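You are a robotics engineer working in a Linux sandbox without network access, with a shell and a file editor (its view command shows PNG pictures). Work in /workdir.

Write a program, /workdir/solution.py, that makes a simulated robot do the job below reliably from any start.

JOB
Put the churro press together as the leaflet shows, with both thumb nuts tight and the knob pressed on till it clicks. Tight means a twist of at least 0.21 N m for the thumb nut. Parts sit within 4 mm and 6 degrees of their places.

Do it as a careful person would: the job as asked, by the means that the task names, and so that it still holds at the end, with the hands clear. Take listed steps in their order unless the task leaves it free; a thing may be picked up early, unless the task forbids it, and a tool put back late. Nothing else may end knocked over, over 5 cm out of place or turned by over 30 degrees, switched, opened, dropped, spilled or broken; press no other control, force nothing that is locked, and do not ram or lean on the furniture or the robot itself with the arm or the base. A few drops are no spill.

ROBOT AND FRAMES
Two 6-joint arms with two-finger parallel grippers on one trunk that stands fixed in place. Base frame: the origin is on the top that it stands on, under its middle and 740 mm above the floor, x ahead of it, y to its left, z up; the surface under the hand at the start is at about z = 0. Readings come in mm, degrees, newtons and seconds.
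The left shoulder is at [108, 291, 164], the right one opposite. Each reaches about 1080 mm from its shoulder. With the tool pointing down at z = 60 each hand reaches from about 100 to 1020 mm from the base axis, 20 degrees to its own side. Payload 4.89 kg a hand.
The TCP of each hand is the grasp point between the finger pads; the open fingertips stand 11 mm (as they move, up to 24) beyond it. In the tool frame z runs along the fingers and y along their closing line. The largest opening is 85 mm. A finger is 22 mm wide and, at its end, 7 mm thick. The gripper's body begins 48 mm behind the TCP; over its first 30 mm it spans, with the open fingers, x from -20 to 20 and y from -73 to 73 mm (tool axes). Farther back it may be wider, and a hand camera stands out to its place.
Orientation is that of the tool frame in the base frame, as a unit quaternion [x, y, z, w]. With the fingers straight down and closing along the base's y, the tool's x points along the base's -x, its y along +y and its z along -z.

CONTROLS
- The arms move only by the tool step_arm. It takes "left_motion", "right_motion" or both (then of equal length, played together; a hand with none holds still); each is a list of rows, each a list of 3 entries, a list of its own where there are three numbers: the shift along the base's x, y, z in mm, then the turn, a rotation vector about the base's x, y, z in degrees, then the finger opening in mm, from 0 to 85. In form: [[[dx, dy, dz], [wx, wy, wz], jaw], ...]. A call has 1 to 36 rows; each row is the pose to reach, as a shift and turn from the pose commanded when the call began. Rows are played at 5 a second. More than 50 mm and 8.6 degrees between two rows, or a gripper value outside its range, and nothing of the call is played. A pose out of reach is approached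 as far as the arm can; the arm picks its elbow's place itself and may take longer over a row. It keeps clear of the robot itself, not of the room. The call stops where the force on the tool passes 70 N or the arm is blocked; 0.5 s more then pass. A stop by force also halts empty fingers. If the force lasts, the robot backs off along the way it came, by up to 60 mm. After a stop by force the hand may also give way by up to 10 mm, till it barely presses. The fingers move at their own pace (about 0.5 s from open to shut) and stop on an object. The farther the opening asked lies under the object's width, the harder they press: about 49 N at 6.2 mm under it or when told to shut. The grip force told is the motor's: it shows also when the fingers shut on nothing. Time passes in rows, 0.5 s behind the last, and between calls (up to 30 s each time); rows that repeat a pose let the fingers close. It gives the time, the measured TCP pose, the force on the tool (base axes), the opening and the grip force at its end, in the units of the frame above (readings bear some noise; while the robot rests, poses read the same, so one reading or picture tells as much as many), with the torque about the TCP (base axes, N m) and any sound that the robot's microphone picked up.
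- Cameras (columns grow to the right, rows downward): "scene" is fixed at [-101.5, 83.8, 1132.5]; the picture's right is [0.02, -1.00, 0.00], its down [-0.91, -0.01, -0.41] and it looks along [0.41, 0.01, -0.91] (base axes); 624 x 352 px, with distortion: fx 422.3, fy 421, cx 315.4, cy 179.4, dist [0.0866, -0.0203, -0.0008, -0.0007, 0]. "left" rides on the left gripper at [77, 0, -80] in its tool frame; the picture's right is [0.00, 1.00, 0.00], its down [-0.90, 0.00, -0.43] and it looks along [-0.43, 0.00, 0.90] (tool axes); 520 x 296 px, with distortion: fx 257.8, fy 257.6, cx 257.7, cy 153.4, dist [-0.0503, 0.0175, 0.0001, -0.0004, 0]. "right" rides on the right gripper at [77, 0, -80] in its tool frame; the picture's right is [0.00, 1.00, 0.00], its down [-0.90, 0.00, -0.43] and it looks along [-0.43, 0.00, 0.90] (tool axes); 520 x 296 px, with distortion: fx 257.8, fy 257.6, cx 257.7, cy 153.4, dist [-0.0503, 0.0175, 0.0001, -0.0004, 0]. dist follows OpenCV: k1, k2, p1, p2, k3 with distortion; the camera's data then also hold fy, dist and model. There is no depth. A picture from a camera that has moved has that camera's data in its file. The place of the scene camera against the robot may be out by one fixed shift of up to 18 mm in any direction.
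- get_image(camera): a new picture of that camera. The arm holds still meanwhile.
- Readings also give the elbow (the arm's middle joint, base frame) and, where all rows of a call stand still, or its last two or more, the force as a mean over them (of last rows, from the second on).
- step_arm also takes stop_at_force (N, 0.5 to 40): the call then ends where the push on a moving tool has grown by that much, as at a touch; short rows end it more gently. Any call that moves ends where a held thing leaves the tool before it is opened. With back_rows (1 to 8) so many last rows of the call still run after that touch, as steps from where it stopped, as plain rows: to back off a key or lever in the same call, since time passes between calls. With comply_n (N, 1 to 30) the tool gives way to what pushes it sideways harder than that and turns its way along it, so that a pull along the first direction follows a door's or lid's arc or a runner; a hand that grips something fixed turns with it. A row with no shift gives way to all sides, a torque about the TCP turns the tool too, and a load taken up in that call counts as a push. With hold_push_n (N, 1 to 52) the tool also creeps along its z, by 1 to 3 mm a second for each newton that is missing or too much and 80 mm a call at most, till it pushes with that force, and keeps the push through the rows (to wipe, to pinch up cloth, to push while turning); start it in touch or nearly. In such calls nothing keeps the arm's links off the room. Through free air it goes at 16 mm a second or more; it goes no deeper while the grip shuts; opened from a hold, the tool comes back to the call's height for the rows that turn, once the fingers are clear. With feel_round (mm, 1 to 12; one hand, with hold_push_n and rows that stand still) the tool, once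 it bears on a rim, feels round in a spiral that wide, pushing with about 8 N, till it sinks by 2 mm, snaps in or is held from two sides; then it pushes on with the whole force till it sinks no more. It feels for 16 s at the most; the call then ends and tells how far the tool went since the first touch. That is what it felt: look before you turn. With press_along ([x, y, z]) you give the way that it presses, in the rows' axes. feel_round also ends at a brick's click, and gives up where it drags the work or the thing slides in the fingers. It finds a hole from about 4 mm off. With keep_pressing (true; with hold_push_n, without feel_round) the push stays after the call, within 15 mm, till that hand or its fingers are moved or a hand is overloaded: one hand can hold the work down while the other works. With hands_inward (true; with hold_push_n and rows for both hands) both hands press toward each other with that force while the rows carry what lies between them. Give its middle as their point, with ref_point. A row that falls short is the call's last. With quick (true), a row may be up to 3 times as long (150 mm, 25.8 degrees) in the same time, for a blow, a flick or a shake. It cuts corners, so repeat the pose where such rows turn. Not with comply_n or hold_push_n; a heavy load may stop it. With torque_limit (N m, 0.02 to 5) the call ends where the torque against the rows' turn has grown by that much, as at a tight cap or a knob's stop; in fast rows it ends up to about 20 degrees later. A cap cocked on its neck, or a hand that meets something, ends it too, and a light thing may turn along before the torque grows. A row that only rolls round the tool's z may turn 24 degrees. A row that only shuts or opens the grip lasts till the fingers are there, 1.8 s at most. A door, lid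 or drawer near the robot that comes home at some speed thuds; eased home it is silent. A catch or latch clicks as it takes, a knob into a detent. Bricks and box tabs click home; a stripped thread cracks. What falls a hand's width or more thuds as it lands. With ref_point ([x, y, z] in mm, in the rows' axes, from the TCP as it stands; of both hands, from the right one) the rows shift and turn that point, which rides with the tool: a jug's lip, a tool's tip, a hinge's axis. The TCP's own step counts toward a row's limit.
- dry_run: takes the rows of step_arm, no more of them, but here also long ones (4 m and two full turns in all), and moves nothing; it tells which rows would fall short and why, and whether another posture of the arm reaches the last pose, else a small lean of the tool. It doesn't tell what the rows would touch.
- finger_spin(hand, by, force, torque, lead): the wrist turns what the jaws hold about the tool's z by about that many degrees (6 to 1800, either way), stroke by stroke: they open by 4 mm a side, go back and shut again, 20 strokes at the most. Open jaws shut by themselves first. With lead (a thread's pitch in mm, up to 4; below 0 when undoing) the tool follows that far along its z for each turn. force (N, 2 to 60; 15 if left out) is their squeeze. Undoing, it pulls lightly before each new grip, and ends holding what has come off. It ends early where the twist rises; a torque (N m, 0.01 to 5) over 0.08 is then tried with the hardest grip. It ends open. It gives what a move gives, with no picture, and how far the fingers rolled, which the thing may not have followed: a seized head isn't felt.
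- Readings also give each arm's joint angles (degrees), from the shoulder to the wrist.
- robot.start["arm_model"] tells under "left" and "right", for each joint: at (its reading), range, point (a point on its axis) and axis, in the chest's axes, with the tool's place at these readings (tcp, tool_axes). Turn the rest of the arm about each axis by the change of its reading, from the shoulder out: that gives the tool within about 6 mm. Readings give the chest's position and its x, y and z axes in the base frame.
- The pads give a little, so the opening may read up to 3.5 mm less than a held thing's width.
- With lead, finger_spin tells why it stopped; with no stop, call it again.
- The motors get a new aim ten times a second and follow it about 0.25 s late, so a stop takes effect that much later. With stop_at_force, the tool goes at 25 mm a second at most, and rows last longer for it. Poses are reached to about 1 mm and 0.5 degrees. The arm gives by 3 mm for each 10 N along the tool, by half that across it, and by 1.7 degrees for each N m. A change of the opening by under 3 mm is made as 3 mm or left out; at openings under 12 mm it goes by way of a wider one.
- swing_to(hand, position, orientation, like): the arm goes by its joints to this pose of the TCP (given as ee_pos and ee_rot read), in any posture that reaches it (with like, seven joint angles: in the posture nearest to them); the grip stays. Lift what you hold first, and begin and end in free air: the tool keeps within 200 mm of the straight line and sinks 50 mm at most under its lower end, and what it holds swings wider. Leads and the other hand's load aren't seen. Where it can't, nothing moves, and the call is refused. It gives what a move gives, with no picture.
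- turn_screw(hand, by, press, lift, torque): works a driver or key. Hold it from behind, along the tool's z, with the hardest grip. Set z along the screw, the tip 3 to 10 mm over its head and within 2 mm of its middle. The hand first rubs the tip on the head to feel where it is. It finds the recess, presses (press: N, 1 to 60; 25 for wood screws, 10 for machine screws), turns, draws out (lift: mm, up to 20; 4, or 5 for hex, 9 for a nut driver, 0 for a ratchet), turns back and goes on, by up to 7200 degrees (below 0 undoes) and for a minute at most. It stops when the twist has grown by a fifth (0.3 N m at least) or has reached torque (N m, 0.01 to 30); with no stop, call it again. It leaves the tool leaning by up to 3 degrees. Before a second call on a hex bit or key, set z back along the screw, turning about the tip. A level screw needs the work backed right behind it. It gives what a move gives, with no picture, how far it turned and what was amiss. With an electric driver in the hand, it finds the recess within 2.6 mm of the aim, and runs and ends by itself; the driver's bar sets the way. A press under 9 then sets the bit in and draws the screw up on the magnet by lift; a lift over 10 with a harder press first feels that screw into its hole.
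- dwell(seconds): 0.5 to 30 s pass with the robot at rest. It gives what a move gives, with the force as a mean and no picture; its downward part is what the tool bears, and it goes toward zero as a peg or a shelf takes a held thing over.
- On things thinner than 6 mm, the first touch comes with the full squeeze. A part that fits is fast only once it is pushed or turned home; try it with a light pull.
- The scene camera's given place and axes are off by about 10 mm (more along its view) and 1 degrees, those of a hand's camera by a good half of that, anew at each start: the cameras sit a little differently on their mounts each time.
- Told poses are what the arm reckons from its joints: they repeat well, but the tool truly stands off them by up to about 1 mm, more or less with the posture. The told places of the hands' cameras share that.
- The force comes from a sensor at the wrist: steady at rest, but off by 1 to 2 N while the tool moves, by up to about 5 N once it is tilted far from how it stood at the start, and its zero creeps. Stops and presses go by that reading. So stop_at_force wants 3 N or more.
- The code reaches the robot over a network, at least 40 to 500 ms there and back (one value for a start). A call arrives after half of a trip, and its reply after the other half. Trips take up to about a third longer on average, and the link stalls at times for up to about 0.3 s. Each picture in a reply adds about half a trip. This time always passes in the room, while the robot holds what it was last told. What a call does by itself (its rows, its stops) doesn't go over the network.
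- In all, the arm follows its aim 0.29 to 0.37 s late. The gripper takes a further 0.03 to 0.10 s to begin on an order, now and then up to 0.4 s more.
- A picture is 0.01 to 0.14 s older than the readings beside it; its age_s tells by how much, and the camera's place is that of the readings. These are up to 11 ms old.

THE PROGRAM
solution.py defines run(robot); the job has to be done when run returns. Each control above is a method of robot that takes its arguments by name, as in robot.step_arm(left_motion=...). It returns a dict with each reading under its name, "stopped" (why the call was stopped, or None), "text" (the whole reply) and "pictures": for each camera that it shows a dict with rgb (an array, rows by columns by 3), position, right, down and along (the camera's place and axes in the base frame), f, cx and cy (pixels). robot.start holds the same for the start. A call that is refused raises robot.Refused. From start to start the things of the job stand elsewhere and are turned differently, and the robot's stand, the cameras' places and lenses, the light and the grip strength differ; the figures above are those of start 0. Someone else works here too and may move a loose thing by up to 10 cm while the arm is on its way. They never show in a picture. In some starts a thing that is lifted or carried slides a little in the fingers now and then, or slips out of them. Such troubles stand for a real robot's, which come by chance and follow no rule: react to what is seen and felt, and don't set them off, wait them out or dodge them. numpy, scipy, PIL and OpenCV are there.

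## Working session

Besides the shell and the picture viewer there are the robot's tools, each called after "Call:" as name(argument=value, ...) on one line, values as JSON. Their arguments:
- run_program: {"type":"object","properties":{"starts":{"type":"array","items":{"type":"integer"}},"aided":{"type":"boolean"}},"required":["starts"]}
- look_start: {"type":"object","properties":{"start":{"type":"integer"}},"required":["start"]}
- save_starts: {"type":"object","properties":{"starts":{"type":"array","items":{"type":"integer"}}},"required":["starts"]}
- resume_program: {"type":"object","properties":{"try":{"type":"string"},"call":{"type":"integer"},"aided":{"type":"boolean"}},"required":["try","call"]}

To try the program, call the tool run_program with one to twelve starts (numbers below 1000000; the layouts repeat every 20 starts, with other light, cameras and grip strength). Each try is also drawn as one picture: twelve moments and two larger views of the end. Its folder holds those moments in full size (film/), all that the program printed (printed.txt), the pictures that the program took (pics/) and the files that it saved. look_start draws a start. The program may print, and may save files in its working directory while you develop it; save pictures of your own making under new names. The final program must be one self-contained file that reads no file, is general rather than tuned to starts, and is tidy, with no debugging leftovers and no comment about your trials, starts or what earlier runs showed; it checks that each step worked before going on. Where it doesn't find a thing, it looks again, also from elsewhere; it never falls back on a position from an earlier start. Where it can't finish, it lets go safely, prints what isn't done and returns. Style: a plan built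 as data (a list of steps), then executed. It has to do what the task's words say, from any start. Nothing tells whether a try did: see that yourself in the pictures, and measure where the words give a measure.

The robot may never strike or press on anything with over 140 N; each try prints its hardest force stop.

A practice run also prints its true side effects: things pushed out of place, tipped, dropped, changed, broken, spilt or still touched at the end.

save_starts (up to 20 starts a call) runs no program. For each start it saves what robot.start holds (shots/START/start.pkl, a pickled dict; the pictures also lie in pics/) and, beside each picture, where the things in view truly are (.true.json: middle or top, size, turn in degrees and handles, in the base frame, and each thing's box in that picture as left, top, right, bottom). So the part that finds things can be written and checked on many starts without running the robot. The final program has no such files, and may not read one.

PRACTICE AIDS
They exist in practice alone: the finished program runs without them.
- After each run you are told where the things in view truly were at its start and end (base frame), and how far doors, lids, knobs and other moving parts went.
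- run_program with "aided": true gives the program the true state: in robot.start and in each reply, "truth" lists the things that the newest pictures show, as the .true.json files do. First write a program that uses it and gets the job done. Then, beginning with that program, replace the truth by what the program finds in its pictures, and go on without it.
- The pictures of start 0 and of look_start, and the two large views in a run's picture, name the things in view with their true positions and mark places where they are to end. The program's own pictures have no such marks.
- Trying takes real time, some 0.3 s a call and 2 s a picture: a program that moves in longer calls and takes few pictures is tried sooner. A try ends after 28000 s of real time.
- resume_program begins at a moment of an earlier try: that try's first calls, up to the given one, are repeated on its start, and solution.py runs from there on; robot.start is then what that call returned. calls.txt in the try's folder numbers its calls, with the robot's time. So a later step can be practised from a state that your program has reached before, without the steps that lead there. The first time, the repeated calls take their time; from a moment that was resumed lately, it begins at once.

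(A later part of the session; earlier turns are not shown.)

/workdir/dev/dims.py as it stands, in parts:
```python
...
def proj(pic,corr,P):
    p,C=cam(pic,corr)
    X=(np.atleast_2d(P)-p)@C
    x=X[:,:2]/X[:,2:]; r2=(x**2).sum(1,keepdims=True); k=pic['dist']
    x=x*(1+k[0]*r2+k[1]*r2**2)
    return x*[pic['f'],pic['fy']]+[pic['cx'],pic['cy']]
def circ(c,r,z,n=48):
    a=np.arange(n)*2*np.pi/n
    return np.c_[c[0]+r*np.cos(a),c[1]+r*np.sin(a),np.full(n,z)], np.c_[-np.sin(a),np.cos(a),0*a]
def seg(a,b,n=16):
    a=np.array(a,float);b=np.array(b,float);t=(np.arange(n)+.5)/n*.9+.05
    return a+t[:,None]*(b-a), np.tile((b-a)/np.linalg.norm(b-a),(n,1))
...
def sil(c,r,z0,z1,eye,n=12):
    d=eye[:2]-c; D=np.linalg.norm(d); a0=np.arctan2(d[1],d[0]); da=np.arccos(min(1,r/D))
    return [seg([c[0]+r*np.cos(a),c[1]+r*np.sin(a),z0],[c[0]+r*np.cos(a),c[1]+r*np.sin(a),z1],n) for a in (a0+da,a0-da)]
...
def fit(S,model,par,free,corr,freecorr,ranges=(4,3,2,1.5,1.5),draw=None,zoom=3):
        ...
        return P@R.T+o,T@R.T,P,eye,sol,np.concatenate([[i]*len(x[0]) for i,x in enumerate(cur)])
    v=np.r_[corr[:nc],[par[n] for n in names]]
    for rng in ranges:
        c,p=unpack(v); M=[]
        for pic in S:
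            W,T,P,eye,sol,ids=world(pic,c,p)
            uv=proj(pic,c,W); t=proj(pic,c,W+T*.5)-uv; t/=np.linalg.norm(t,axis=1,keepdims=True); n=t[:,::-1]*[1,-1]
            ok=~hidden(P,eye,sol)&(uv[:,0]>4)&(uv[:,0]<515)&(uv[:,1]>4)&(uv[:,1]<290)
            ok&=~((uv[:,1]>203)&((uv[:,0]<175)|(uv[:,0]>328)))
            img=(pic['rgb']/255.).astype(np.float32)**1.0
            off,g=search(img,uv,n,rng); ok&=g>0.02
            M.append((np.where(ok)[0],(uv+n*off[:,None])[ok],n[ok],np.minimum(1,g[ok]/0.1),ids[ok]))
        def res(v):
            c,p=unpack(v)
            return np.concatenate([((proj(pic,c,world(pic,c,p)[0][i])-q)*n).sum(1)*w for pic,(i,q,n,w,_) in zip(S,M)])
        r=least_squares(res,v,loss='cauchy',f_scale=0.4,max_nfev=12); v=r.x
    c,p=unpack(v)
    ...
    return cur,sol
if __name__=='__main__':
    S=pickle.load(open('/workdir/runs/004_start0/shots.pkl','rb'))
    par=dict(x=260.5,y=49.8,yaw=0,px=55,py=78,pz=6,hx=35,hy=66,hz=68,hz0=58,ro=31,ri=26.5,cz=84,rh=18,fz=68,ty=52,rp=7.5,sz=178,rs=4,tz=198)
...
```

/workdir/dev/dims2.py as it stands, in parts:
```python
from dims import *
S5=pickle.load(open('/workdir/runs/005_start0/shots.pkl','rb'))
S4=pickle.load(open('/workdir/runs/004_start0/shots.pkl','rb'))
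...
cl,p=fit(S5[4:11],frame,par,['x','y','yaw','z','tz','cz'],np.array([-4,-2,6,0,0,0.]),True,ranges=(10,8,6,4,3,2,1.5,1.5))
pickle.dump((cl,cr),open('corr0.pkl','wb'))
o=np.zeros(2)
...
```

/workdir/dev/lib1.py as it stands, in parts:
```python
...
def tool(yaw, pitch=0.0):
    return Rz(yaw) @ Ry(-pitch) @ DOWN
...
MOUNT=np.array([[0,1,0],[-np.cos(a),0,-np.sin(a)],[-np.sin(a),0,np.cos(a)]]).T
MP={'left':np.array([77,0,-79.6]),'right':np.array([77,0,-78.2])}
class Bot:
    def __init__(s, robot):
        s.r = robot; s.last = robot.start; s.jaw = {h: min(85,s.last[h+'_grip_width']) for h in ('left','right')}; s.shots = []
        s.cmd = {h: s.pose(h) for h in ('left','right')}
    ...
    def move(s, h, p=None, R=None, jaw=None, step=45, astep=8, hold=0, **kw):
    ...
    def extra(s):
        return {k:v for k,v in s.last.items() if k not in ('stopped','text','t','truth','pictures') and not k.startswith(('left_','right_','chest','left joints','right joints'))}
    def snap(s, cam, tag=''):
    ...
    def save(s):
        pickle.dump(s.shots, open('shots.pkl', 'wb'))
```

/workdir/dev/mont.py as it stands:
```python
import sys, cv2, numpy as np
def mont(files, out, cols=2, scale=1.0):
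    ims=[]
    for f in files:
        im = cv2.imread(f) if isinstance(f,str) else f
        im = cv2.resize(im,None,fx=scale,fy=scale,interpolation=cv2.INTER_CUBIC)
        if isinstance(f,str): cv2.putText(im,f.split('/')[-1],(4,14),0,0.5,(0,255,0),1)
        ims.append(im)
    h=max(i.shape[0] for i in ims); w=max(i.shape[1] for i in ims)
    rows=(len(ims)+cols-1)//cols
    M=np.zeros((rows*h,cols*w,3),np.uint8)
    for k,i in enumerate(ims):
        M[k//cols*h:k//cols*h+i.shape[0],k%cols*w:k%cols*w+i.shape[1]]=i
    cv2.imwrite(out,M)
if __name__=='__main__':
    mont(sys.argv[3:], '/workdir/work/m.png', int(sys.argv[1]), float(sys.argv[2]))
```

View /workdir/work/m.png

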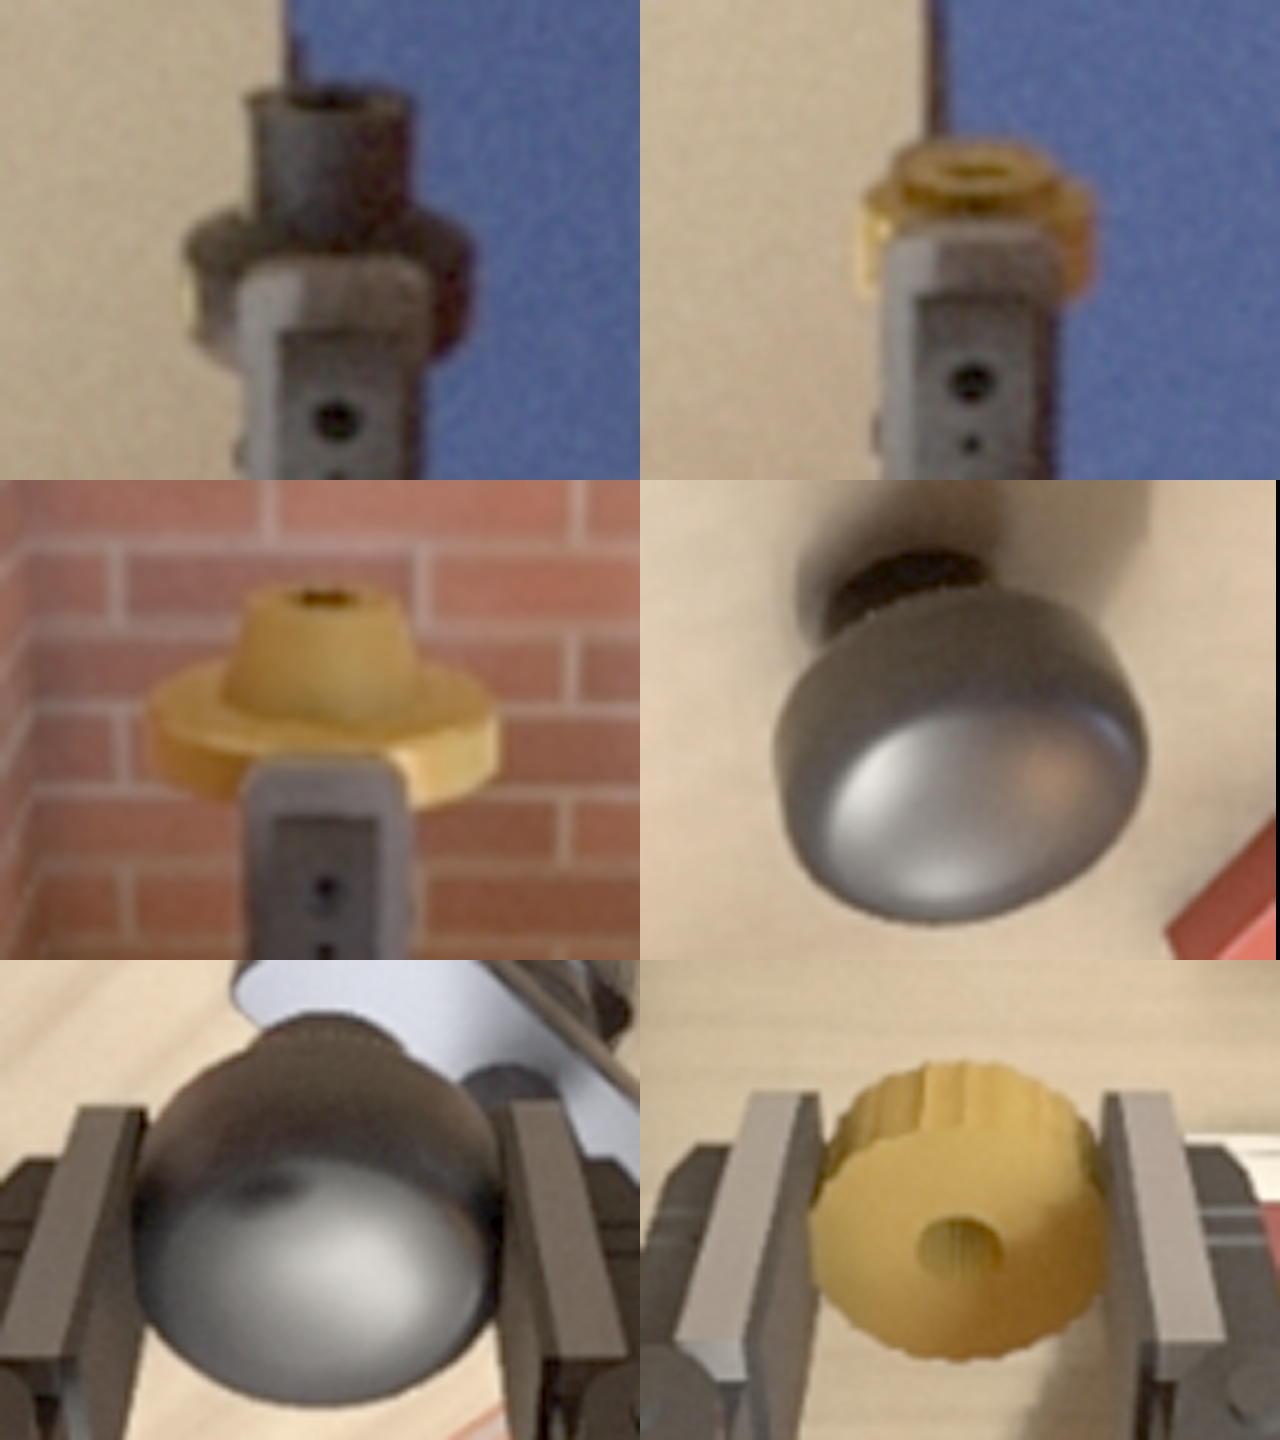

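```bash
cd /workdir/dev; cat > dims3.py <<'EOF'
from dims import *
import dims
S4=pickle.load(open('/workdir/runs/004_start0/shots.pkl','rb'))
par=dict(x=260.7,y=49.6,yaw=0,px=58,py=80,pz=3.2,hx=35,hy=66,hz=68,hz0=58,ro=32,ri=26.1,cz=85.7,rh=16.6,fz=68,ty=52,rp=7.5,sz=178,rs=4,tz=198,z=0)
V=[S4[i] for i in [7]+list(range(8,21))+[22]]
for fs,k1 in ((0.99,0),(1.0,0),(1.01,0),(1,-0.01),(1,0.01)):
    W=[dict(v,f=v['f']*fs,fy=v['fy']*fs,dist=v['dist']+[k1,0,0,0,0]) for v in V]
    print(fs,k1)
    fit(W,frame,par,['x','y','yaw','tz','cz','hz','sz','ty','hx','hy','px','py','pz'],np.array([3.16,-2.86,-9.93,.19,.38,0]),True,ranges=(2,1.5))
EOF
python3 dims3.py | sed "s/'ro.*'cz/'cz/"; cat > rect.py <<'EOF'
from dims import *
out=[]
for i in (0,3,11,13,16,7):
    pic=pickle.load(open(f'/workdir/shots/{i}/start.pkl','rb'))['pictures']['scene']
    xs=np.arange(900,-400,-4.); ys=np.arange(1000,-1000,-4.)
    X,Y=np.meshgrid(xs,ys,indexing='ij')
    uv=proj(pic,np.zeros(6),np.c_[X.ravel(),Y.ravel(),0*X.ravel()]).reshape(*X.shape,2).astype(np.float32)
    im=cv2.remap(pic['rgb'][...,::-1].copy(),uv,None,cv2.INTER_LINEAR)
    for x in range(-400,901,200): cv2.line(im,(0,(900-x)//4),(500,(900-x)//4),(0,255,0) if x else (255,255,0),1)
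    for y in range(-1000,1001,200): cv2.line(im,((1000-y)//4,0),((1000-y)//4,325),(0,255,0) if y else (255,255,0),1)
    cv2.putText(im,str(i),(5,20),0,.7,(255,255,255),2); out.append(im)
mont(out,'/workdir/work/m.png',3)
S4=pickle.load(open('/workdir/runs/004_start0/shots.pkl','rb'))
print(S4[24]['reading']['right_elbow'],S4[24]['reading']['right_joint angles'],S4[25]['reading']['right_elbow'],S4[25]['reading']['right_joint angles'])
EOF
python3 rect.py
```

```text
0.99 0
corr [ 3.3  -3.12 -7.45  0.15  0.35  0.03] mad 0.217 5389
{'x': 260.69, 'y': 49.59, 'yaw': -0.11, 'px': 58.16, 'py': 80.26, 'pz': 3.22, 'hx': 34.89, 'hy': 65.99, 'hz': 68.11, 'hz0': 58.0, 'cz': 85.52, 'rh': 16.6, 'fz': 68.0, 'ty': 52.0, 'rp': 7.5, 'sz': 177.55, 'rs': 4.0, 'tz': 196.73, 'z': 0.0}
1.0 0
corr [ 3.16 -2.85 -9.74  0.21  0.39  0.03] mad 0.217 5397
{'x': 260.7, 'y': 49.58, 'yaw': -0.1, 'px': 58.04, 'py': 80.17, 'pz': 2.89, 'hx': 34.8, 'hy': 65.86, 'hz': 68.12, 'hz0': 58.0, 'cz': 85.5, 'rh': 16.6, 'fz': 68.0, 'ty': 52.05, 'rp': 7.5, 'sz': 177.76, 'rs': 4.0, 'tz': 197.14, 'z': 0.0}
1.01 0
corr [  3.1   -2.52 -12.37   0.28   0.4    0.02] mad 0.221 5413
{'x': 260.69, 'y': 49.55, 'yaw': -0.09, 'px': 57.95, 'py': 80.09, 'pz': 2.81, 'hx': 34.79, 'hy': 65.89, 'hz': 68.03, 'hz0': 58.0, 'cz': 85.59, 'rh': 16.6, 'fz': 68.0, 'ty': 52.16, 'rp': 7.5, 'sz': 178.19, 'rs': 4.0, 'tz': 197.82, 'z': 0.0}
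1 -0.01
corr [ 3.28 -2.88 -9.03  0.2   0.35  0.04] mad 0.227 5399
{'x': 260.71, 'y': 49.61, 'yaw': -0.1, 'px': 57.96, 'py': 80.08, 'pz': 2.92, 'hx': 34.71, 'hy': 65.76, 'hz': 68.23, 'hz0': 58.0, 'cz': 85.52, 'rh': 16.6, 'fz': 68.0, 'ty': 51.98, 'rp': 7.5, 'sz': 177.63, 'rs': 4.0, 'tz': 196.99, 'z': 0.0}
1 0.01
corr [  3.15  -2.78 -10.5    0.23   0.39   0.04] mad 0.217 5386
{'x': 260.68, 'y': 49.56, 'yaw': -0.11, 'px': 58.12, 'py': 80.27, 'pz': 2.86, 'hx': 34.91, 'hy': 66.0, 'hz': 68.03, 'hz0': 58.0, 'cz': 85.55, 'rh': 16.6, 'fz': 68.0, 'ty': 52.14, 'rp': 7.5, 'sz': 177.96, 'rs': 4.0, 'tz': 197.39, 'z': 0.0}
[-117.9, -660.1, 467.1] [54.8, -44.6, 0.0, 143.4, 98.8, 90.8, -79.1] [48.0, -548.9, 569.1] [87.8, -17.7, 0.0, 140.8, 109.3, 104.7, -45.4]
```

View /workdir/work/m.png

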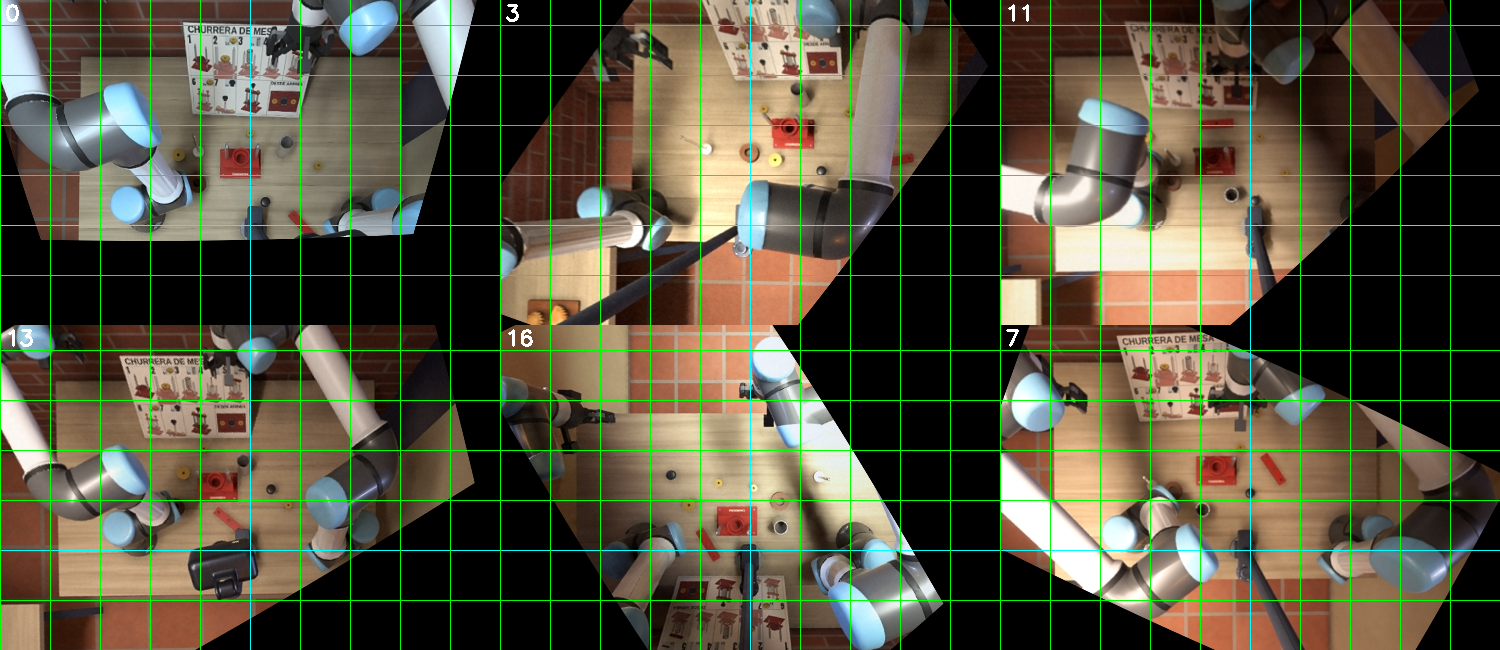

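```bash
cd /workdir/dev; cat > dims4.py <<'EOF'
from dims import *
import dims
from lib1 import MOUNT, MP
S5=pickle.load(open('/workdir/runs/005_start0/shots.pkl','rb'))
S4=pickle.load(open('/workdir/runs/004_start0/shots.pkl','rb'))
cl,cr=pickle.load(open('corr0.pkl','rb'))
src=open('dims.py').read().replace("ok&=~((uv[:,1]>203)&((uv[:,0]<175)|(uv[:,0]>328)))","pass").split("if __name__")[0]
ns={}; exec(src,ns); fit2=ns['fit']
def intool(s):
    return dict(s,position=MP[s['cam']].astype(float),right=MOUNT[:,0],down=MOUNT[:,1],along=MOUNT[:,2])
for s,c in [(S4[i],cr) for i in (0,1,2,3,4)]+[(S5[i],cl) for i in (0,1,2,3)]:
    w=s['reading'][s['cam']+'_grip_width']
    def fing(p,eye):
        cur=[]
        for g in (1,-1):
            a=g*(w/2+p['a']); b=g*(w/2+p['b']); t=p['t']
            cur+=[seg([11,a,t],[11,b,t],6),seg([11,a,t],[-11,a,t],12),seg([-11,a,t],[-11,a,t-22],12),seg([11,b,t],[11,b,t-30],14)]
        return cur,[]
    t0=11+np.sqrt(57.15**2-(w/2-5.2)**2)-43.3
    print(s['cam'],w,round(t0,2))
    fit2([intool(s)],fing,dict(x=0,y=0,yaw=0,a=0,b=7.5,t=t0),['x','y','a','b','t'],c,False,ranges=(5,3,2,1.5),draw=[0] if w>80 else None)
o=np.zeros(2)
def knob(p,eye):
    u=np.linspace(0,np.pi/2,30)
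    prof=np.vstack([np.c_[p['r']-p['f']+p['f']*np.cos(u),p['z0']+p['f']-p['f']*np.sin(u)],np.c_[p['r']*np.cos(u)**p['e'],p['z1']+(p['z2']-p['z1'])*np.sin(u)**p['e']]])
    v=eye-[0,0,24]; D=np.linalg.norm(v); v/=D; e1=np.cross(v,[0,0,1.]); e1/=np.linalg.norm(e1); e2=np.cross(v,e1)
    a=np.arange(60)*2*np.pi/60; n=np.outer(np.cos(a),e1)+np.outer(np.sin(a),e2)+v*17/D
    h=np.hypot(n[:,0],n[:,1]); k=(np.outer(h,prof[:,0])+np.outer(n[:,2],prof[:,1])).argmax(1)
    P=np.c_[n[:,:2]/h[:,None]*prof[k,:1],prof[k,1]]; T=np.cross(n,v); T/=np.linalg.norm(T,axis=1,keepdims=True)
    return [(P,T),circ(o,p['rn'],0,30)]+sil(o,p['rn'],0,15,eye,8),[('cyl',o,p['rn'],0,0,16),('cyl',o,17.5,0,17.5,28)]
V=[S5[13],S5[14],S4[22],S4[16],S4[12]]
fit(V,knob,dict(x=104.7,y=-47.3,yaw=0,r=19,f=2,z0=16,z1=26,z2=34,e=.8,rn=10.5),['x','y','r','z0','z1','z2','rn'],cr,False,draw=[0,1,2,3],zoom=6)
EOF
python3 dims4.py | grep -v corr
```

```text
right 85.2 10.91
{'x': 4.85, 'y': 0.11, 'yaw': 0.0, 'a': -1.99, 'b': 3.51, 't': 7.59}
right 70.0 16.47
{'x': -1.55, 'y': -0.15, 'yaw': 0.0, 'a': 0.85, 'b': 7.76, 't': 19.75}
right 55.2 20.28
{'x': -10.38, 'y': -0.45, 'yaw': 0.0, 'a': 3.22, 'b': 11.67, 't': 33.28}
right 40.0 22.9
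{'x': -2.9, 'y': -0.17, 'yaw': 0.0, 'a': 0.88, 'b': 7.91, 't': 27.54}
right 25.2 24.37
{'x': -11.94, 'y': -0.56, 'yaw': 0.0, 'a': 1.65, 'b': 9.85, 't': 39.94}
left 85.2 10.91
{'x': -7.15, 'y': 0.55, 'yaw': 0.0, 'a': 3.92, 'b': 12.44, 't': 18.94}
left 60.4 19.09
{'x': 1.63, 'y': -0.14, 'yaw': 0.0, 'a': -0.38, 'b': 5.92, 't': 18.55}
left 40.4 22.85
{'x': -9.04, 'y': 0.79, 'yaw': 0.0, 'a': 2.13, 'b': 10.53, 't': 33.11}
left 20.4 24.63
{'x': -5.94, 'y': 0.53, 'yaw': 0.0, 'a': 0.66, 'b': 8.26, 't': 30.84}
{'x': 105.41, 'y': -46.95, 'yaw': 0.0, 'r': 18.25, 'f': 2.0, 'z0': 15.48, 'z1': 28.75, 'z2': 29.31, 'e': 0.8, 'rn': 11.13}
```

View /workdir/work/m.png

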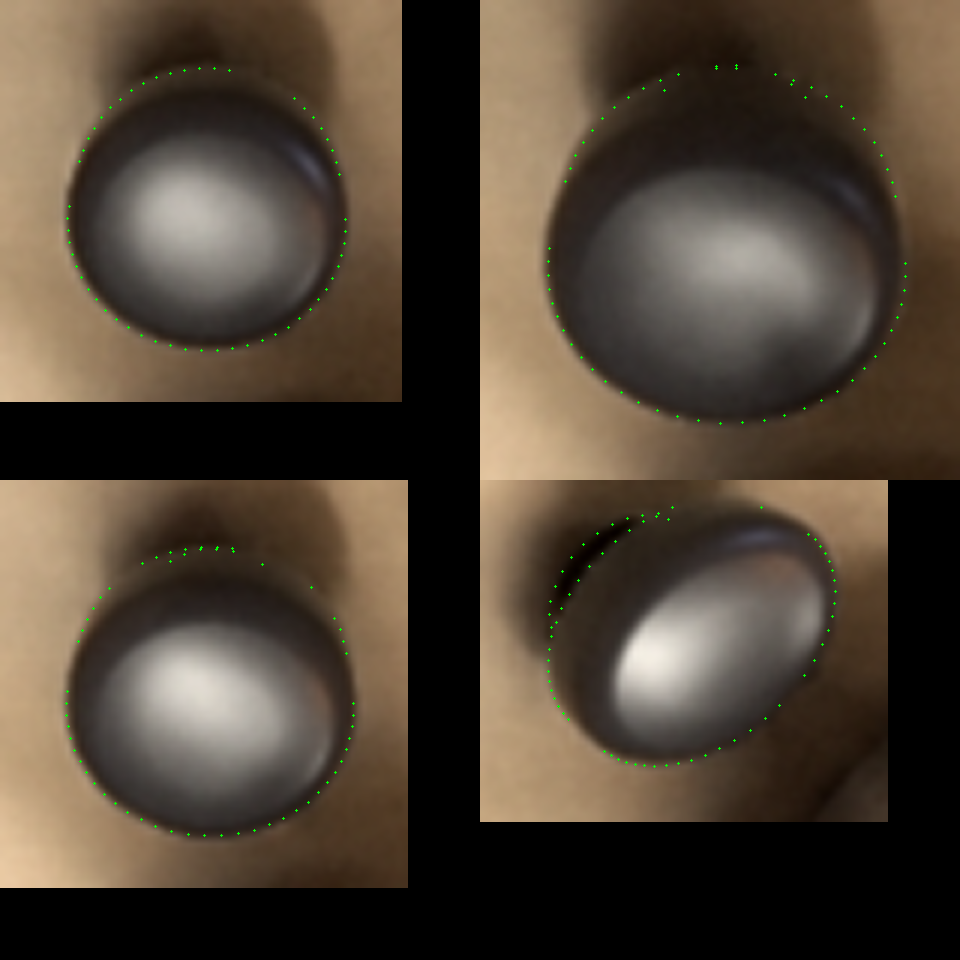

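```bash
cd /workdir/dev; sed -i "s/\['x','y','a','b','t'\]/['y','a','b','t']/; s/draw=\[0\] if w>80 else None/draw=[0] if (w>60 and w<80) else None/" dims4.py; sed -i "s/^fit(V,knob.*/for e in (1,.8,.6): fit(V,knob,dict(x=104.7,y=-47.3,yaw=0,r=19,f=2,z0=16,z1=26,z2=34,e=e,rn=10.5),['r','z0','z1'],cr,False)/" dims4.py; python3 dims4.py | grep -v corr
```

```text
right 85.2 10.91
{'x': 0.0, 'y': -0.08, 'yaw': 0.0, 'a': 0.21, 'b': 6.79, 't': 12.68}
right 70.0 16.47
{'x': 0.0, 'y': -0.09, 'yaw': 0.0, 'a': 0.24, 'b': 6.87, 't': 17.86}
right 55.2 20.28
{'x': 0.0, 'y': -0.04, 'yaw': 0.0, 'a': 0.13, 'b': 6.76, 't': 21.28}
right 40.0 22.9
{'x': 0.0, 'y': -0.06, 'yaw': 0.0, 'a': 0.23, 'b': 6.84, 't': 23.76}
right 25.2 24.37
{'x': 0.0, 'y': -0.08, 'yaw': 0.0, 'a': -0.05, 'b': 6.69, 't': 22.26}
left 85.2 10.91
{'x': 0.0, 'y': -0.02, 'yaw': 0.0, 'a': 0.41, 'b': 7.01, 't': 12.34}
left 60.4 19.09
{'x': 0.0, 'y': 0.0, 'yaw': 0.0, 'a': 0.19, 'b': 6.84, 't': 20.25}
left 40.4 22.85
{'x': 0.0, 'y': 0.02, 'yaw': 0.0, 'a': 0.12, 'b': 6.77, 't': 24.04}
left 20.4 24.63
{'x': 0.0, 'y': -0.01, 'yaw': 0.0, 'a': 0.0, 'b': 6.72, 't': 22.37}
{'x': 104.7, 'y': -47.3, 'yaw': 0.0, 'r': 18.85, 'f': 2.0, 'z0': 15.43, 'z1': 26.36, 'z2': 34.0, 'e': 1.0, 'rn': 10.5}
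{'x': 104.7, 'y': -47.3, 'yaw': 0.0, 'r': 18.85, 'f': 2.0, 'z0': 15.41, 'z1': 24.99, 'z2': 34.0, 'e': 0.8, 'rn': 10.5}
{'x': 104.7, 'y': -47.3, 'yaw': 0.0, 'r': 18.83, 'f': 2.0, 'z0': 15.36, 'z1': 21.72, 'z2': 34.0, 'e': 0.6, 'rn': 10.5}
```

View /workdir/work/m.png

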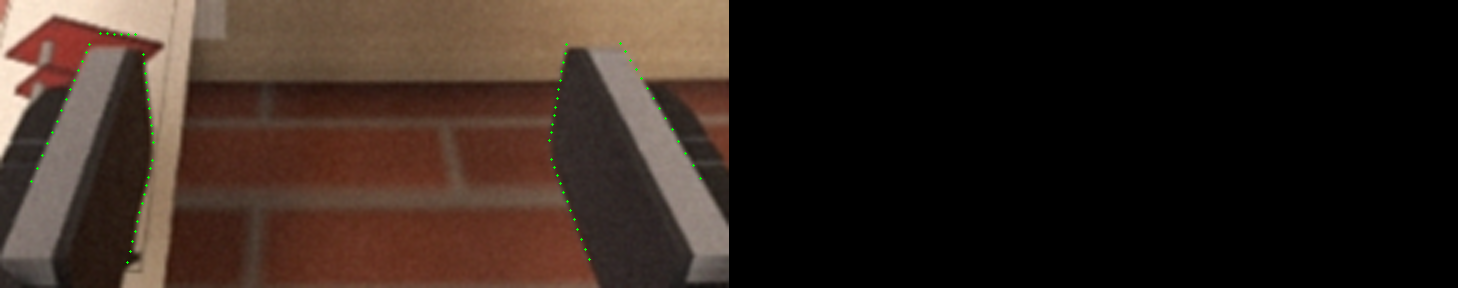

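```bash
cd /workdir/dev; sed -i "s/a=0,b=7.5,t=t0),\['y','a','b','t'\],c,False,ranges=(5,3,2,1.5)/a=0,b=6.7,t=t0-2.2,h=11,h2=11),['y','a','b','t','h2'],c,False,ranges=(2,2,1.5)/; s/seg(\[-11,a,t\],\[-11,a,t-22\],12)/seg([-p['h2'],a,t],[-p['h2'],a,t-22],12)/; s/seg(\[11,a,t\],\[11,b,t\],6),seg(\[11,a,t\],\[-11,a,t\],12)/seg([11,a,t],[11,b,t],16),seg([11,a,t],[-11,a,t],6)/" dims4.py; python3 dims4.py | grep -v corr | head -18
```

```text
right 85.2 10.91
{'x': 0.0, 'y': -0.03, 'yaw': 0.0, 'a': -1.25, 'b': 6.8, 't': 9.11, 'h': 11.0, 'h2': 7.75}
right 70.0 16.47
{'x': 0.0, 'y': -0.04, 'yaw': 0.0, 'a': -0.89, 'b': 6.89, 't': 14.56, 'h': 11.0, 'h2': 7.93}
right 55.2 20.28
{'x': 0.0, 'y': -0.03, 'yaw': 0.0, 'a': -0.57, 'b': 6.78, 't': 18.36, 'h': 11.0, 'h2': 8.38}
right 40.0 22.9
{'x': 0.0, 'y': -0.02, 'yaw': 0.0, 'a': -0.31, 'b': 6.84, 't': 20.77, 'h': 11.0, 'h2': 8.39}
right 25.2 24.37
{'x': 0.0, 'y': -0.04, 'yaw': 0.0, 'a': -0.31, 'b': 6.69, 't': 22.19, 'h': 11.0, 'h2': 8.18}
left 85.2 10.91
{'x': 0.0, 'y': -0.03, 'yaw': 0.0, 'a': -0.38, 'b': 7.01, 't': 9.09, 'h': 11.0, 'h2': 9.53}
left 60.4 19.09
{'x': 0.0, 'y': -0.03, 'yaw': 0.0, 'a': -0.62, 'b': 6.84, 't': 17.2, 'h': 11.0, 'h2': 8.96}
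left 40.4 22.85
{'x': 0.0, 'y': -0.02, 'yaw': 0.0, 'a': -0.51, 'b': 6.79, 't': 20.45, 'h': 11.0, 'h2': 8.79}
left 20.4 24.63
{'x': 0.0, 'y': -0.01, 'yaw': 0.0, 'a': -0.13, 'b': 6.72, 't': 22.31, 'h': 11.0, 'h2': 9.9}
```

View /workdir/work/m.png

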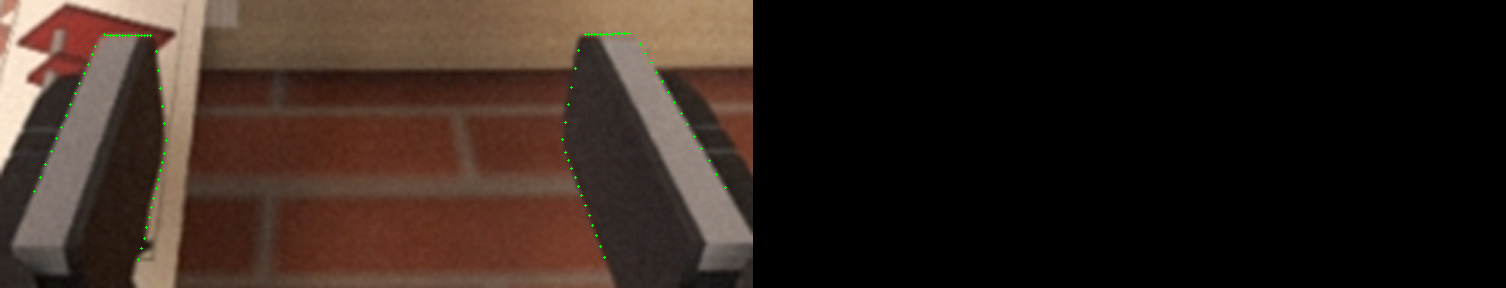

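```bash
cd /workdir/dev; cat > ex4.py <<'EOF'
import sys; sys.path.insert(0, '/workdir/dev')
from lib1 import *
def run(robot):
  b = Bot(robot)
  try:
    h='right'
    P=np.array([260.7,49.6,260])
    b.move(h,P,tool(90),jaw=0); b.snap(h)
    for d in ([.3,0,0],[.6,0,0],[1,0,0],[.5,0,0],[0,0,0],[0,.5,0],[0,1,0],[0,0,0],[0,0,-5],[0,0,-10],[0,0,-20],[0,0,0],[0,0,-20]):
        b.move(h,P+d); b.snap(h,str(d))
    b.move(h,P+[0,0,-40],stop_at_force=5); b.snap(h,'slow')
    b.move(h,P+[0,0,-20],step=2); b.snap(h,'slow')
    b.move(h,P+[0,0,-40],step=2); b.snap(h,'slow')
    b.move(h,P)
    for name,xy,z,yaw in (('stud',[0,-52],230,0),('cup',[29,0],120,35),('table',[-30,-180],35,0)):
        q=P+[*xy,0]; b.move(h,q,tool(yaw)); b.move(h,[*q[:2],z]); 
        r=b.move(h,[*q[:2],z-20],step=1,stop_at_force=4); print(name,r[h+'_ee_pos'],r[h+'_contact_force']); b.snap(h,name)
        r=robot.dwell(seconds=1); print(name,r[h+'_ee_pos'],r[h+'_contact_force'])
        b.move(h,q)
    print(robot.dry_run(right_motion=[[[-250,100,-200],[0,0,0],50]])['text'])
    print(robot.dry_run(right_motion=[[[-50,100,0],[0,0,0],50]]))
  finally:
    b.save()
EOF
cp ex4.py ../solution.py
```

```text
(no output)
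```

Call:
run_program(starts=[0], aided=true)

```text
start 0: the program crashed; ended at 44 s after 44 calls; force stops 1, the hardest at 151 N; side effects: none; picture: runs/006_start0/film.png
truly, at the start (base frame, mm): star nozzle middle [288.0, 293.0, 12.0], turned 153.0 degrees; press barrel middle [307.0, -115.0, 50.0], turned 32.0 degrees; plunger middle [304.0, 215.0, 83.0], turned -88.0 degrees; yoke bar middle [15.0, -195.0, 6.0], turned -138.0 degrees; thumb nut middle [250.0, -255.0, 8.0], turned 95.0 degrees; thumb nut middle [377.0, 12.0, 8.0], turned -134.0 degrees; plunger knob middle [104.0, -47.0, 17.0], turned 132.0 degrees; leaflet middle [546.0, 27.0, 133.0], turned -92.0 degrees
truly, at the end (base frame, mm): star nozzle middle [288.0, 293.0, 12.0], turned 153.0 degrees; press barrel middle [307.0, -115.0, 50.0], turned 32.0 degrees; plunger middle [304.0, 215.0, 83.0], turned -88.0 degrees; yoke bar middle [15.0, -195.0, 6.0], turned -138.0 degrees; thumb nut middle [250.0, -255.0, 8.0], turned 95.0 degrees; thumb nut middle [377.0, 12.0, 8.0], turned -134.0 degrees; plunger knob middle [104.0, -47.0, 17.0], turned 132.0 degrees; wooden ring middle [180.0, 220.0, 10.0], turned -90.0 degrees; leaflet middle [546.0, 27.0, 133.0], turned -92.0 degrees
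{}
move right [260.7  -2.4 260. ] err [-0.1 -0.3 -0.4] [0.11 0.   0.11] stop None F [-0.2, 0.3, -0.1] T [-0.05, -0.03, -0.02] w 0.0 36.1 t 33.4 {}
move right [260.7  -2.4 230. ] err [-0.2  0.2  0.1] [0.11 0.   0.23] stop None F [-0.1, -0.3, 0.3] T [0.06, 0.0, -0.02] w 0.0 36.8 t 34.4 {}
move right [260.7  -2.4 210. ] err [-0.2  0.2 14.4] [0.11 0.   0.23] stop stopped in row 9 (right hand): the force on the tool changed by as much as was asked; the commanded pose now lies on the row's line, as far along as the tool got F [-0.3, 0.2, 0.6] T [-0.01, -0.03, 0.01] w 0.0 35.7 t 36.9 {'stopped in row 9 (right hand)': "the force on the tool changed by as much as was asked; the commanded pose now lies on the row's line, as far along as the tool got"}
stud [260.5, -2.2, 224.4] [-0.3, 0.2, 0.6]
   snap 17 stud cam-cmd [ 0.43 -0.14 -0.17] [-0.05  0.05 -0.03]
stud [260.5, -2.2, 224.4] [0.0, 0.0, 0.1]
move right [260.7  -2.4 260. ] err [-0.4 -0.9 -0.2] [0. 0. 0.] stop None F [-0.3, -0.4, -0.4] T [0.01, -0.05, -0.02] w 0.0 37.1 t 39.9 {}
move right [289.7  49.6 260. ] err [-0.3  0.1  0. ] [0.07 0.14 0.17] stop None F [-0.3, 0.2, -0.1] T [-0.05, -0.05, -0.01] w 0.0 36.6 t 41.7 {}
move right [289.7  49.6 120. ] err [ 1.4 -0.6 22. ] [0.48 0.39 0.06] stop stopped in row 4 (right hand): the force on the tool passed its limit at 151 N (the readings are from after the stop); the commanded pose is now the measured one F [0.5, -3.6, 1.4] T [0.29, 0.05, 0.03] w 0.0 36.4 t 43.4 {'stops so far': '1, the hardest at 151 N', 'stopped in row 4 (right hand)': 'the force on the tool passed its limit at 151 N (the readings are from after the stop); the commanded pose is now the measured one'}
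Traceback (most recent call last):
  File "solution.py", line 17, in run
    r=b.move(h,[*q[:2],z-20],step=1,stop_at_force=4); print(name,r[h+'_ee_pos'],r[h+'_contact_force']); b.snap(h,name)
  File "/workdir/dev/lib1.py", line 27, in move
    s.last = s.r.step_arm(**{h+'_motion': rows}, **kw)
             ~~~~~~~~~~~~^^^^^^^^^^^^^^^^^^^^^^^^^^^^^
Refused: the rows must be a list of 1 to 36 entries
```

```bash
cd /workdir/runs/006_start0; grep -vE "^move" printed.txt | cut -c1-700; grep "stopped" printed.txt | sed 's/stop stopped.*got F/F/' | cut -c1-150
```

```text
   snap 0  cam-cmd [ 0.48  0.21 -0.4 ] [ 0.   -0.    0.17]
   snap 1 [0.3, 0, 0] cam-cmd [ 0.16  0.13 -0.28] [0.02 0.01 0.1 ]
   snap 2 [0.6, 0, 0] cam-cmd [-0.14  0.13 -0.27] [0.02 0.   0.1 ]
   snap 3 [1, 0, 0] cam-cmd [ 0.47  0.02 -0.28] [0.01 0.01 0.09]
   snap 4 [0.5, 0, 0] cam-cmd [-0.06  0.23 -0.57] [0.02 0.01 0.11]
   snap 5 [0, 0, 0] cam-cmd [ 0.53  0.22 -0.58] [0.02 0.01 0.11]
   snap 6 [0, 0.5, 0] cam-cmd [ 0.54 -0.27 -0.58] [0.02 0.01 0.11]
   snap 7 [0, 1, 0] cam-cmd [ 0.44  0.12 -0.38] [0.02 0.   0.11]
   snap 8 [0, 0, 0] cam-cmd [ 0.45  0.06 -0.14] [0.04 0.02 0.1 ]
   snap 9 [0, 0, -5] cam-cmd [ 0.5   0.04 -0.06] [0.03 0.03 0.11]
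   snap 10 [0, 0, -10] cam-cmd [ 0.55  0.02 -0.08] [0.02 0.01 0.11]
   snap 11 [0, 0, -20] cam-cmd [0.4  0.12 0.02] [0.02 0.03 0.11]
   snap 12 [0, 0, 0] cam-cmd [ 0.56 -0.05 -0.25] [0.04 0.   0.1 ]
   snap 13 [0, 0, -20] cam-cmd [ 0.5   0.12 -0.38] [0.02 0.02 0.12]
   snap 14 slow cam-cmd [-0.16  0.13  0.32] [0.02 0.   0.11]
   snap 15 slow cam-cmd [-0.08  0.02 -0.29] [0.01 0.01 0.11]
   snap 16 slow cam-cmd [-0.03  0.03 -0.17] [ 0.02 -0.    0.1 ]
stud [260.5, -2.2, 224.4] [-0.3, 0.2, 0.6]
   snap 17 stud cam-cmd [ 0.43 -0.14 -0.17] [-0.05  0.05 -0.03]
stud [260.5, -2.2, 224.4] [0.0, 0.0, 0.1]
Traceback (most recent call last):
  File "solution.py", line 17, in run
    r=b.move(h,[*q[:2],z-20],step=1,stop_at_force=4); print(name,r[h+'_ee_pos'],r[h+'_contact_force']); b.snap(h,name)
  File "/workdir/dev/lib1.py", line 27, in move
    s.last = s.r.step_arm(**{h+'_motion': rows}, **kw)
             ~~~~~~~~~~~~^^^^^^^^^^^^^^^^^^^^^^^^^^^^^
Refused: the rows must be a list of 1 to 36 entries
move right [260.7  -2.4 210. ] err [-0.2  0.2 14.4] [0.11 0.   0.23] F [-0.3, 0.2, 0.6] T [-0.01, -0.03, 0.01] w 0.0 35.7 t 36.9 {'stopped in row 9 (r
move right [289.7  49.6 120. ] err [ 1.4 -0.6 22. ] [0.48 0.39 0.06] stop stopped in row 4 (right hand): the force on the tool passed its limit at 151
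```

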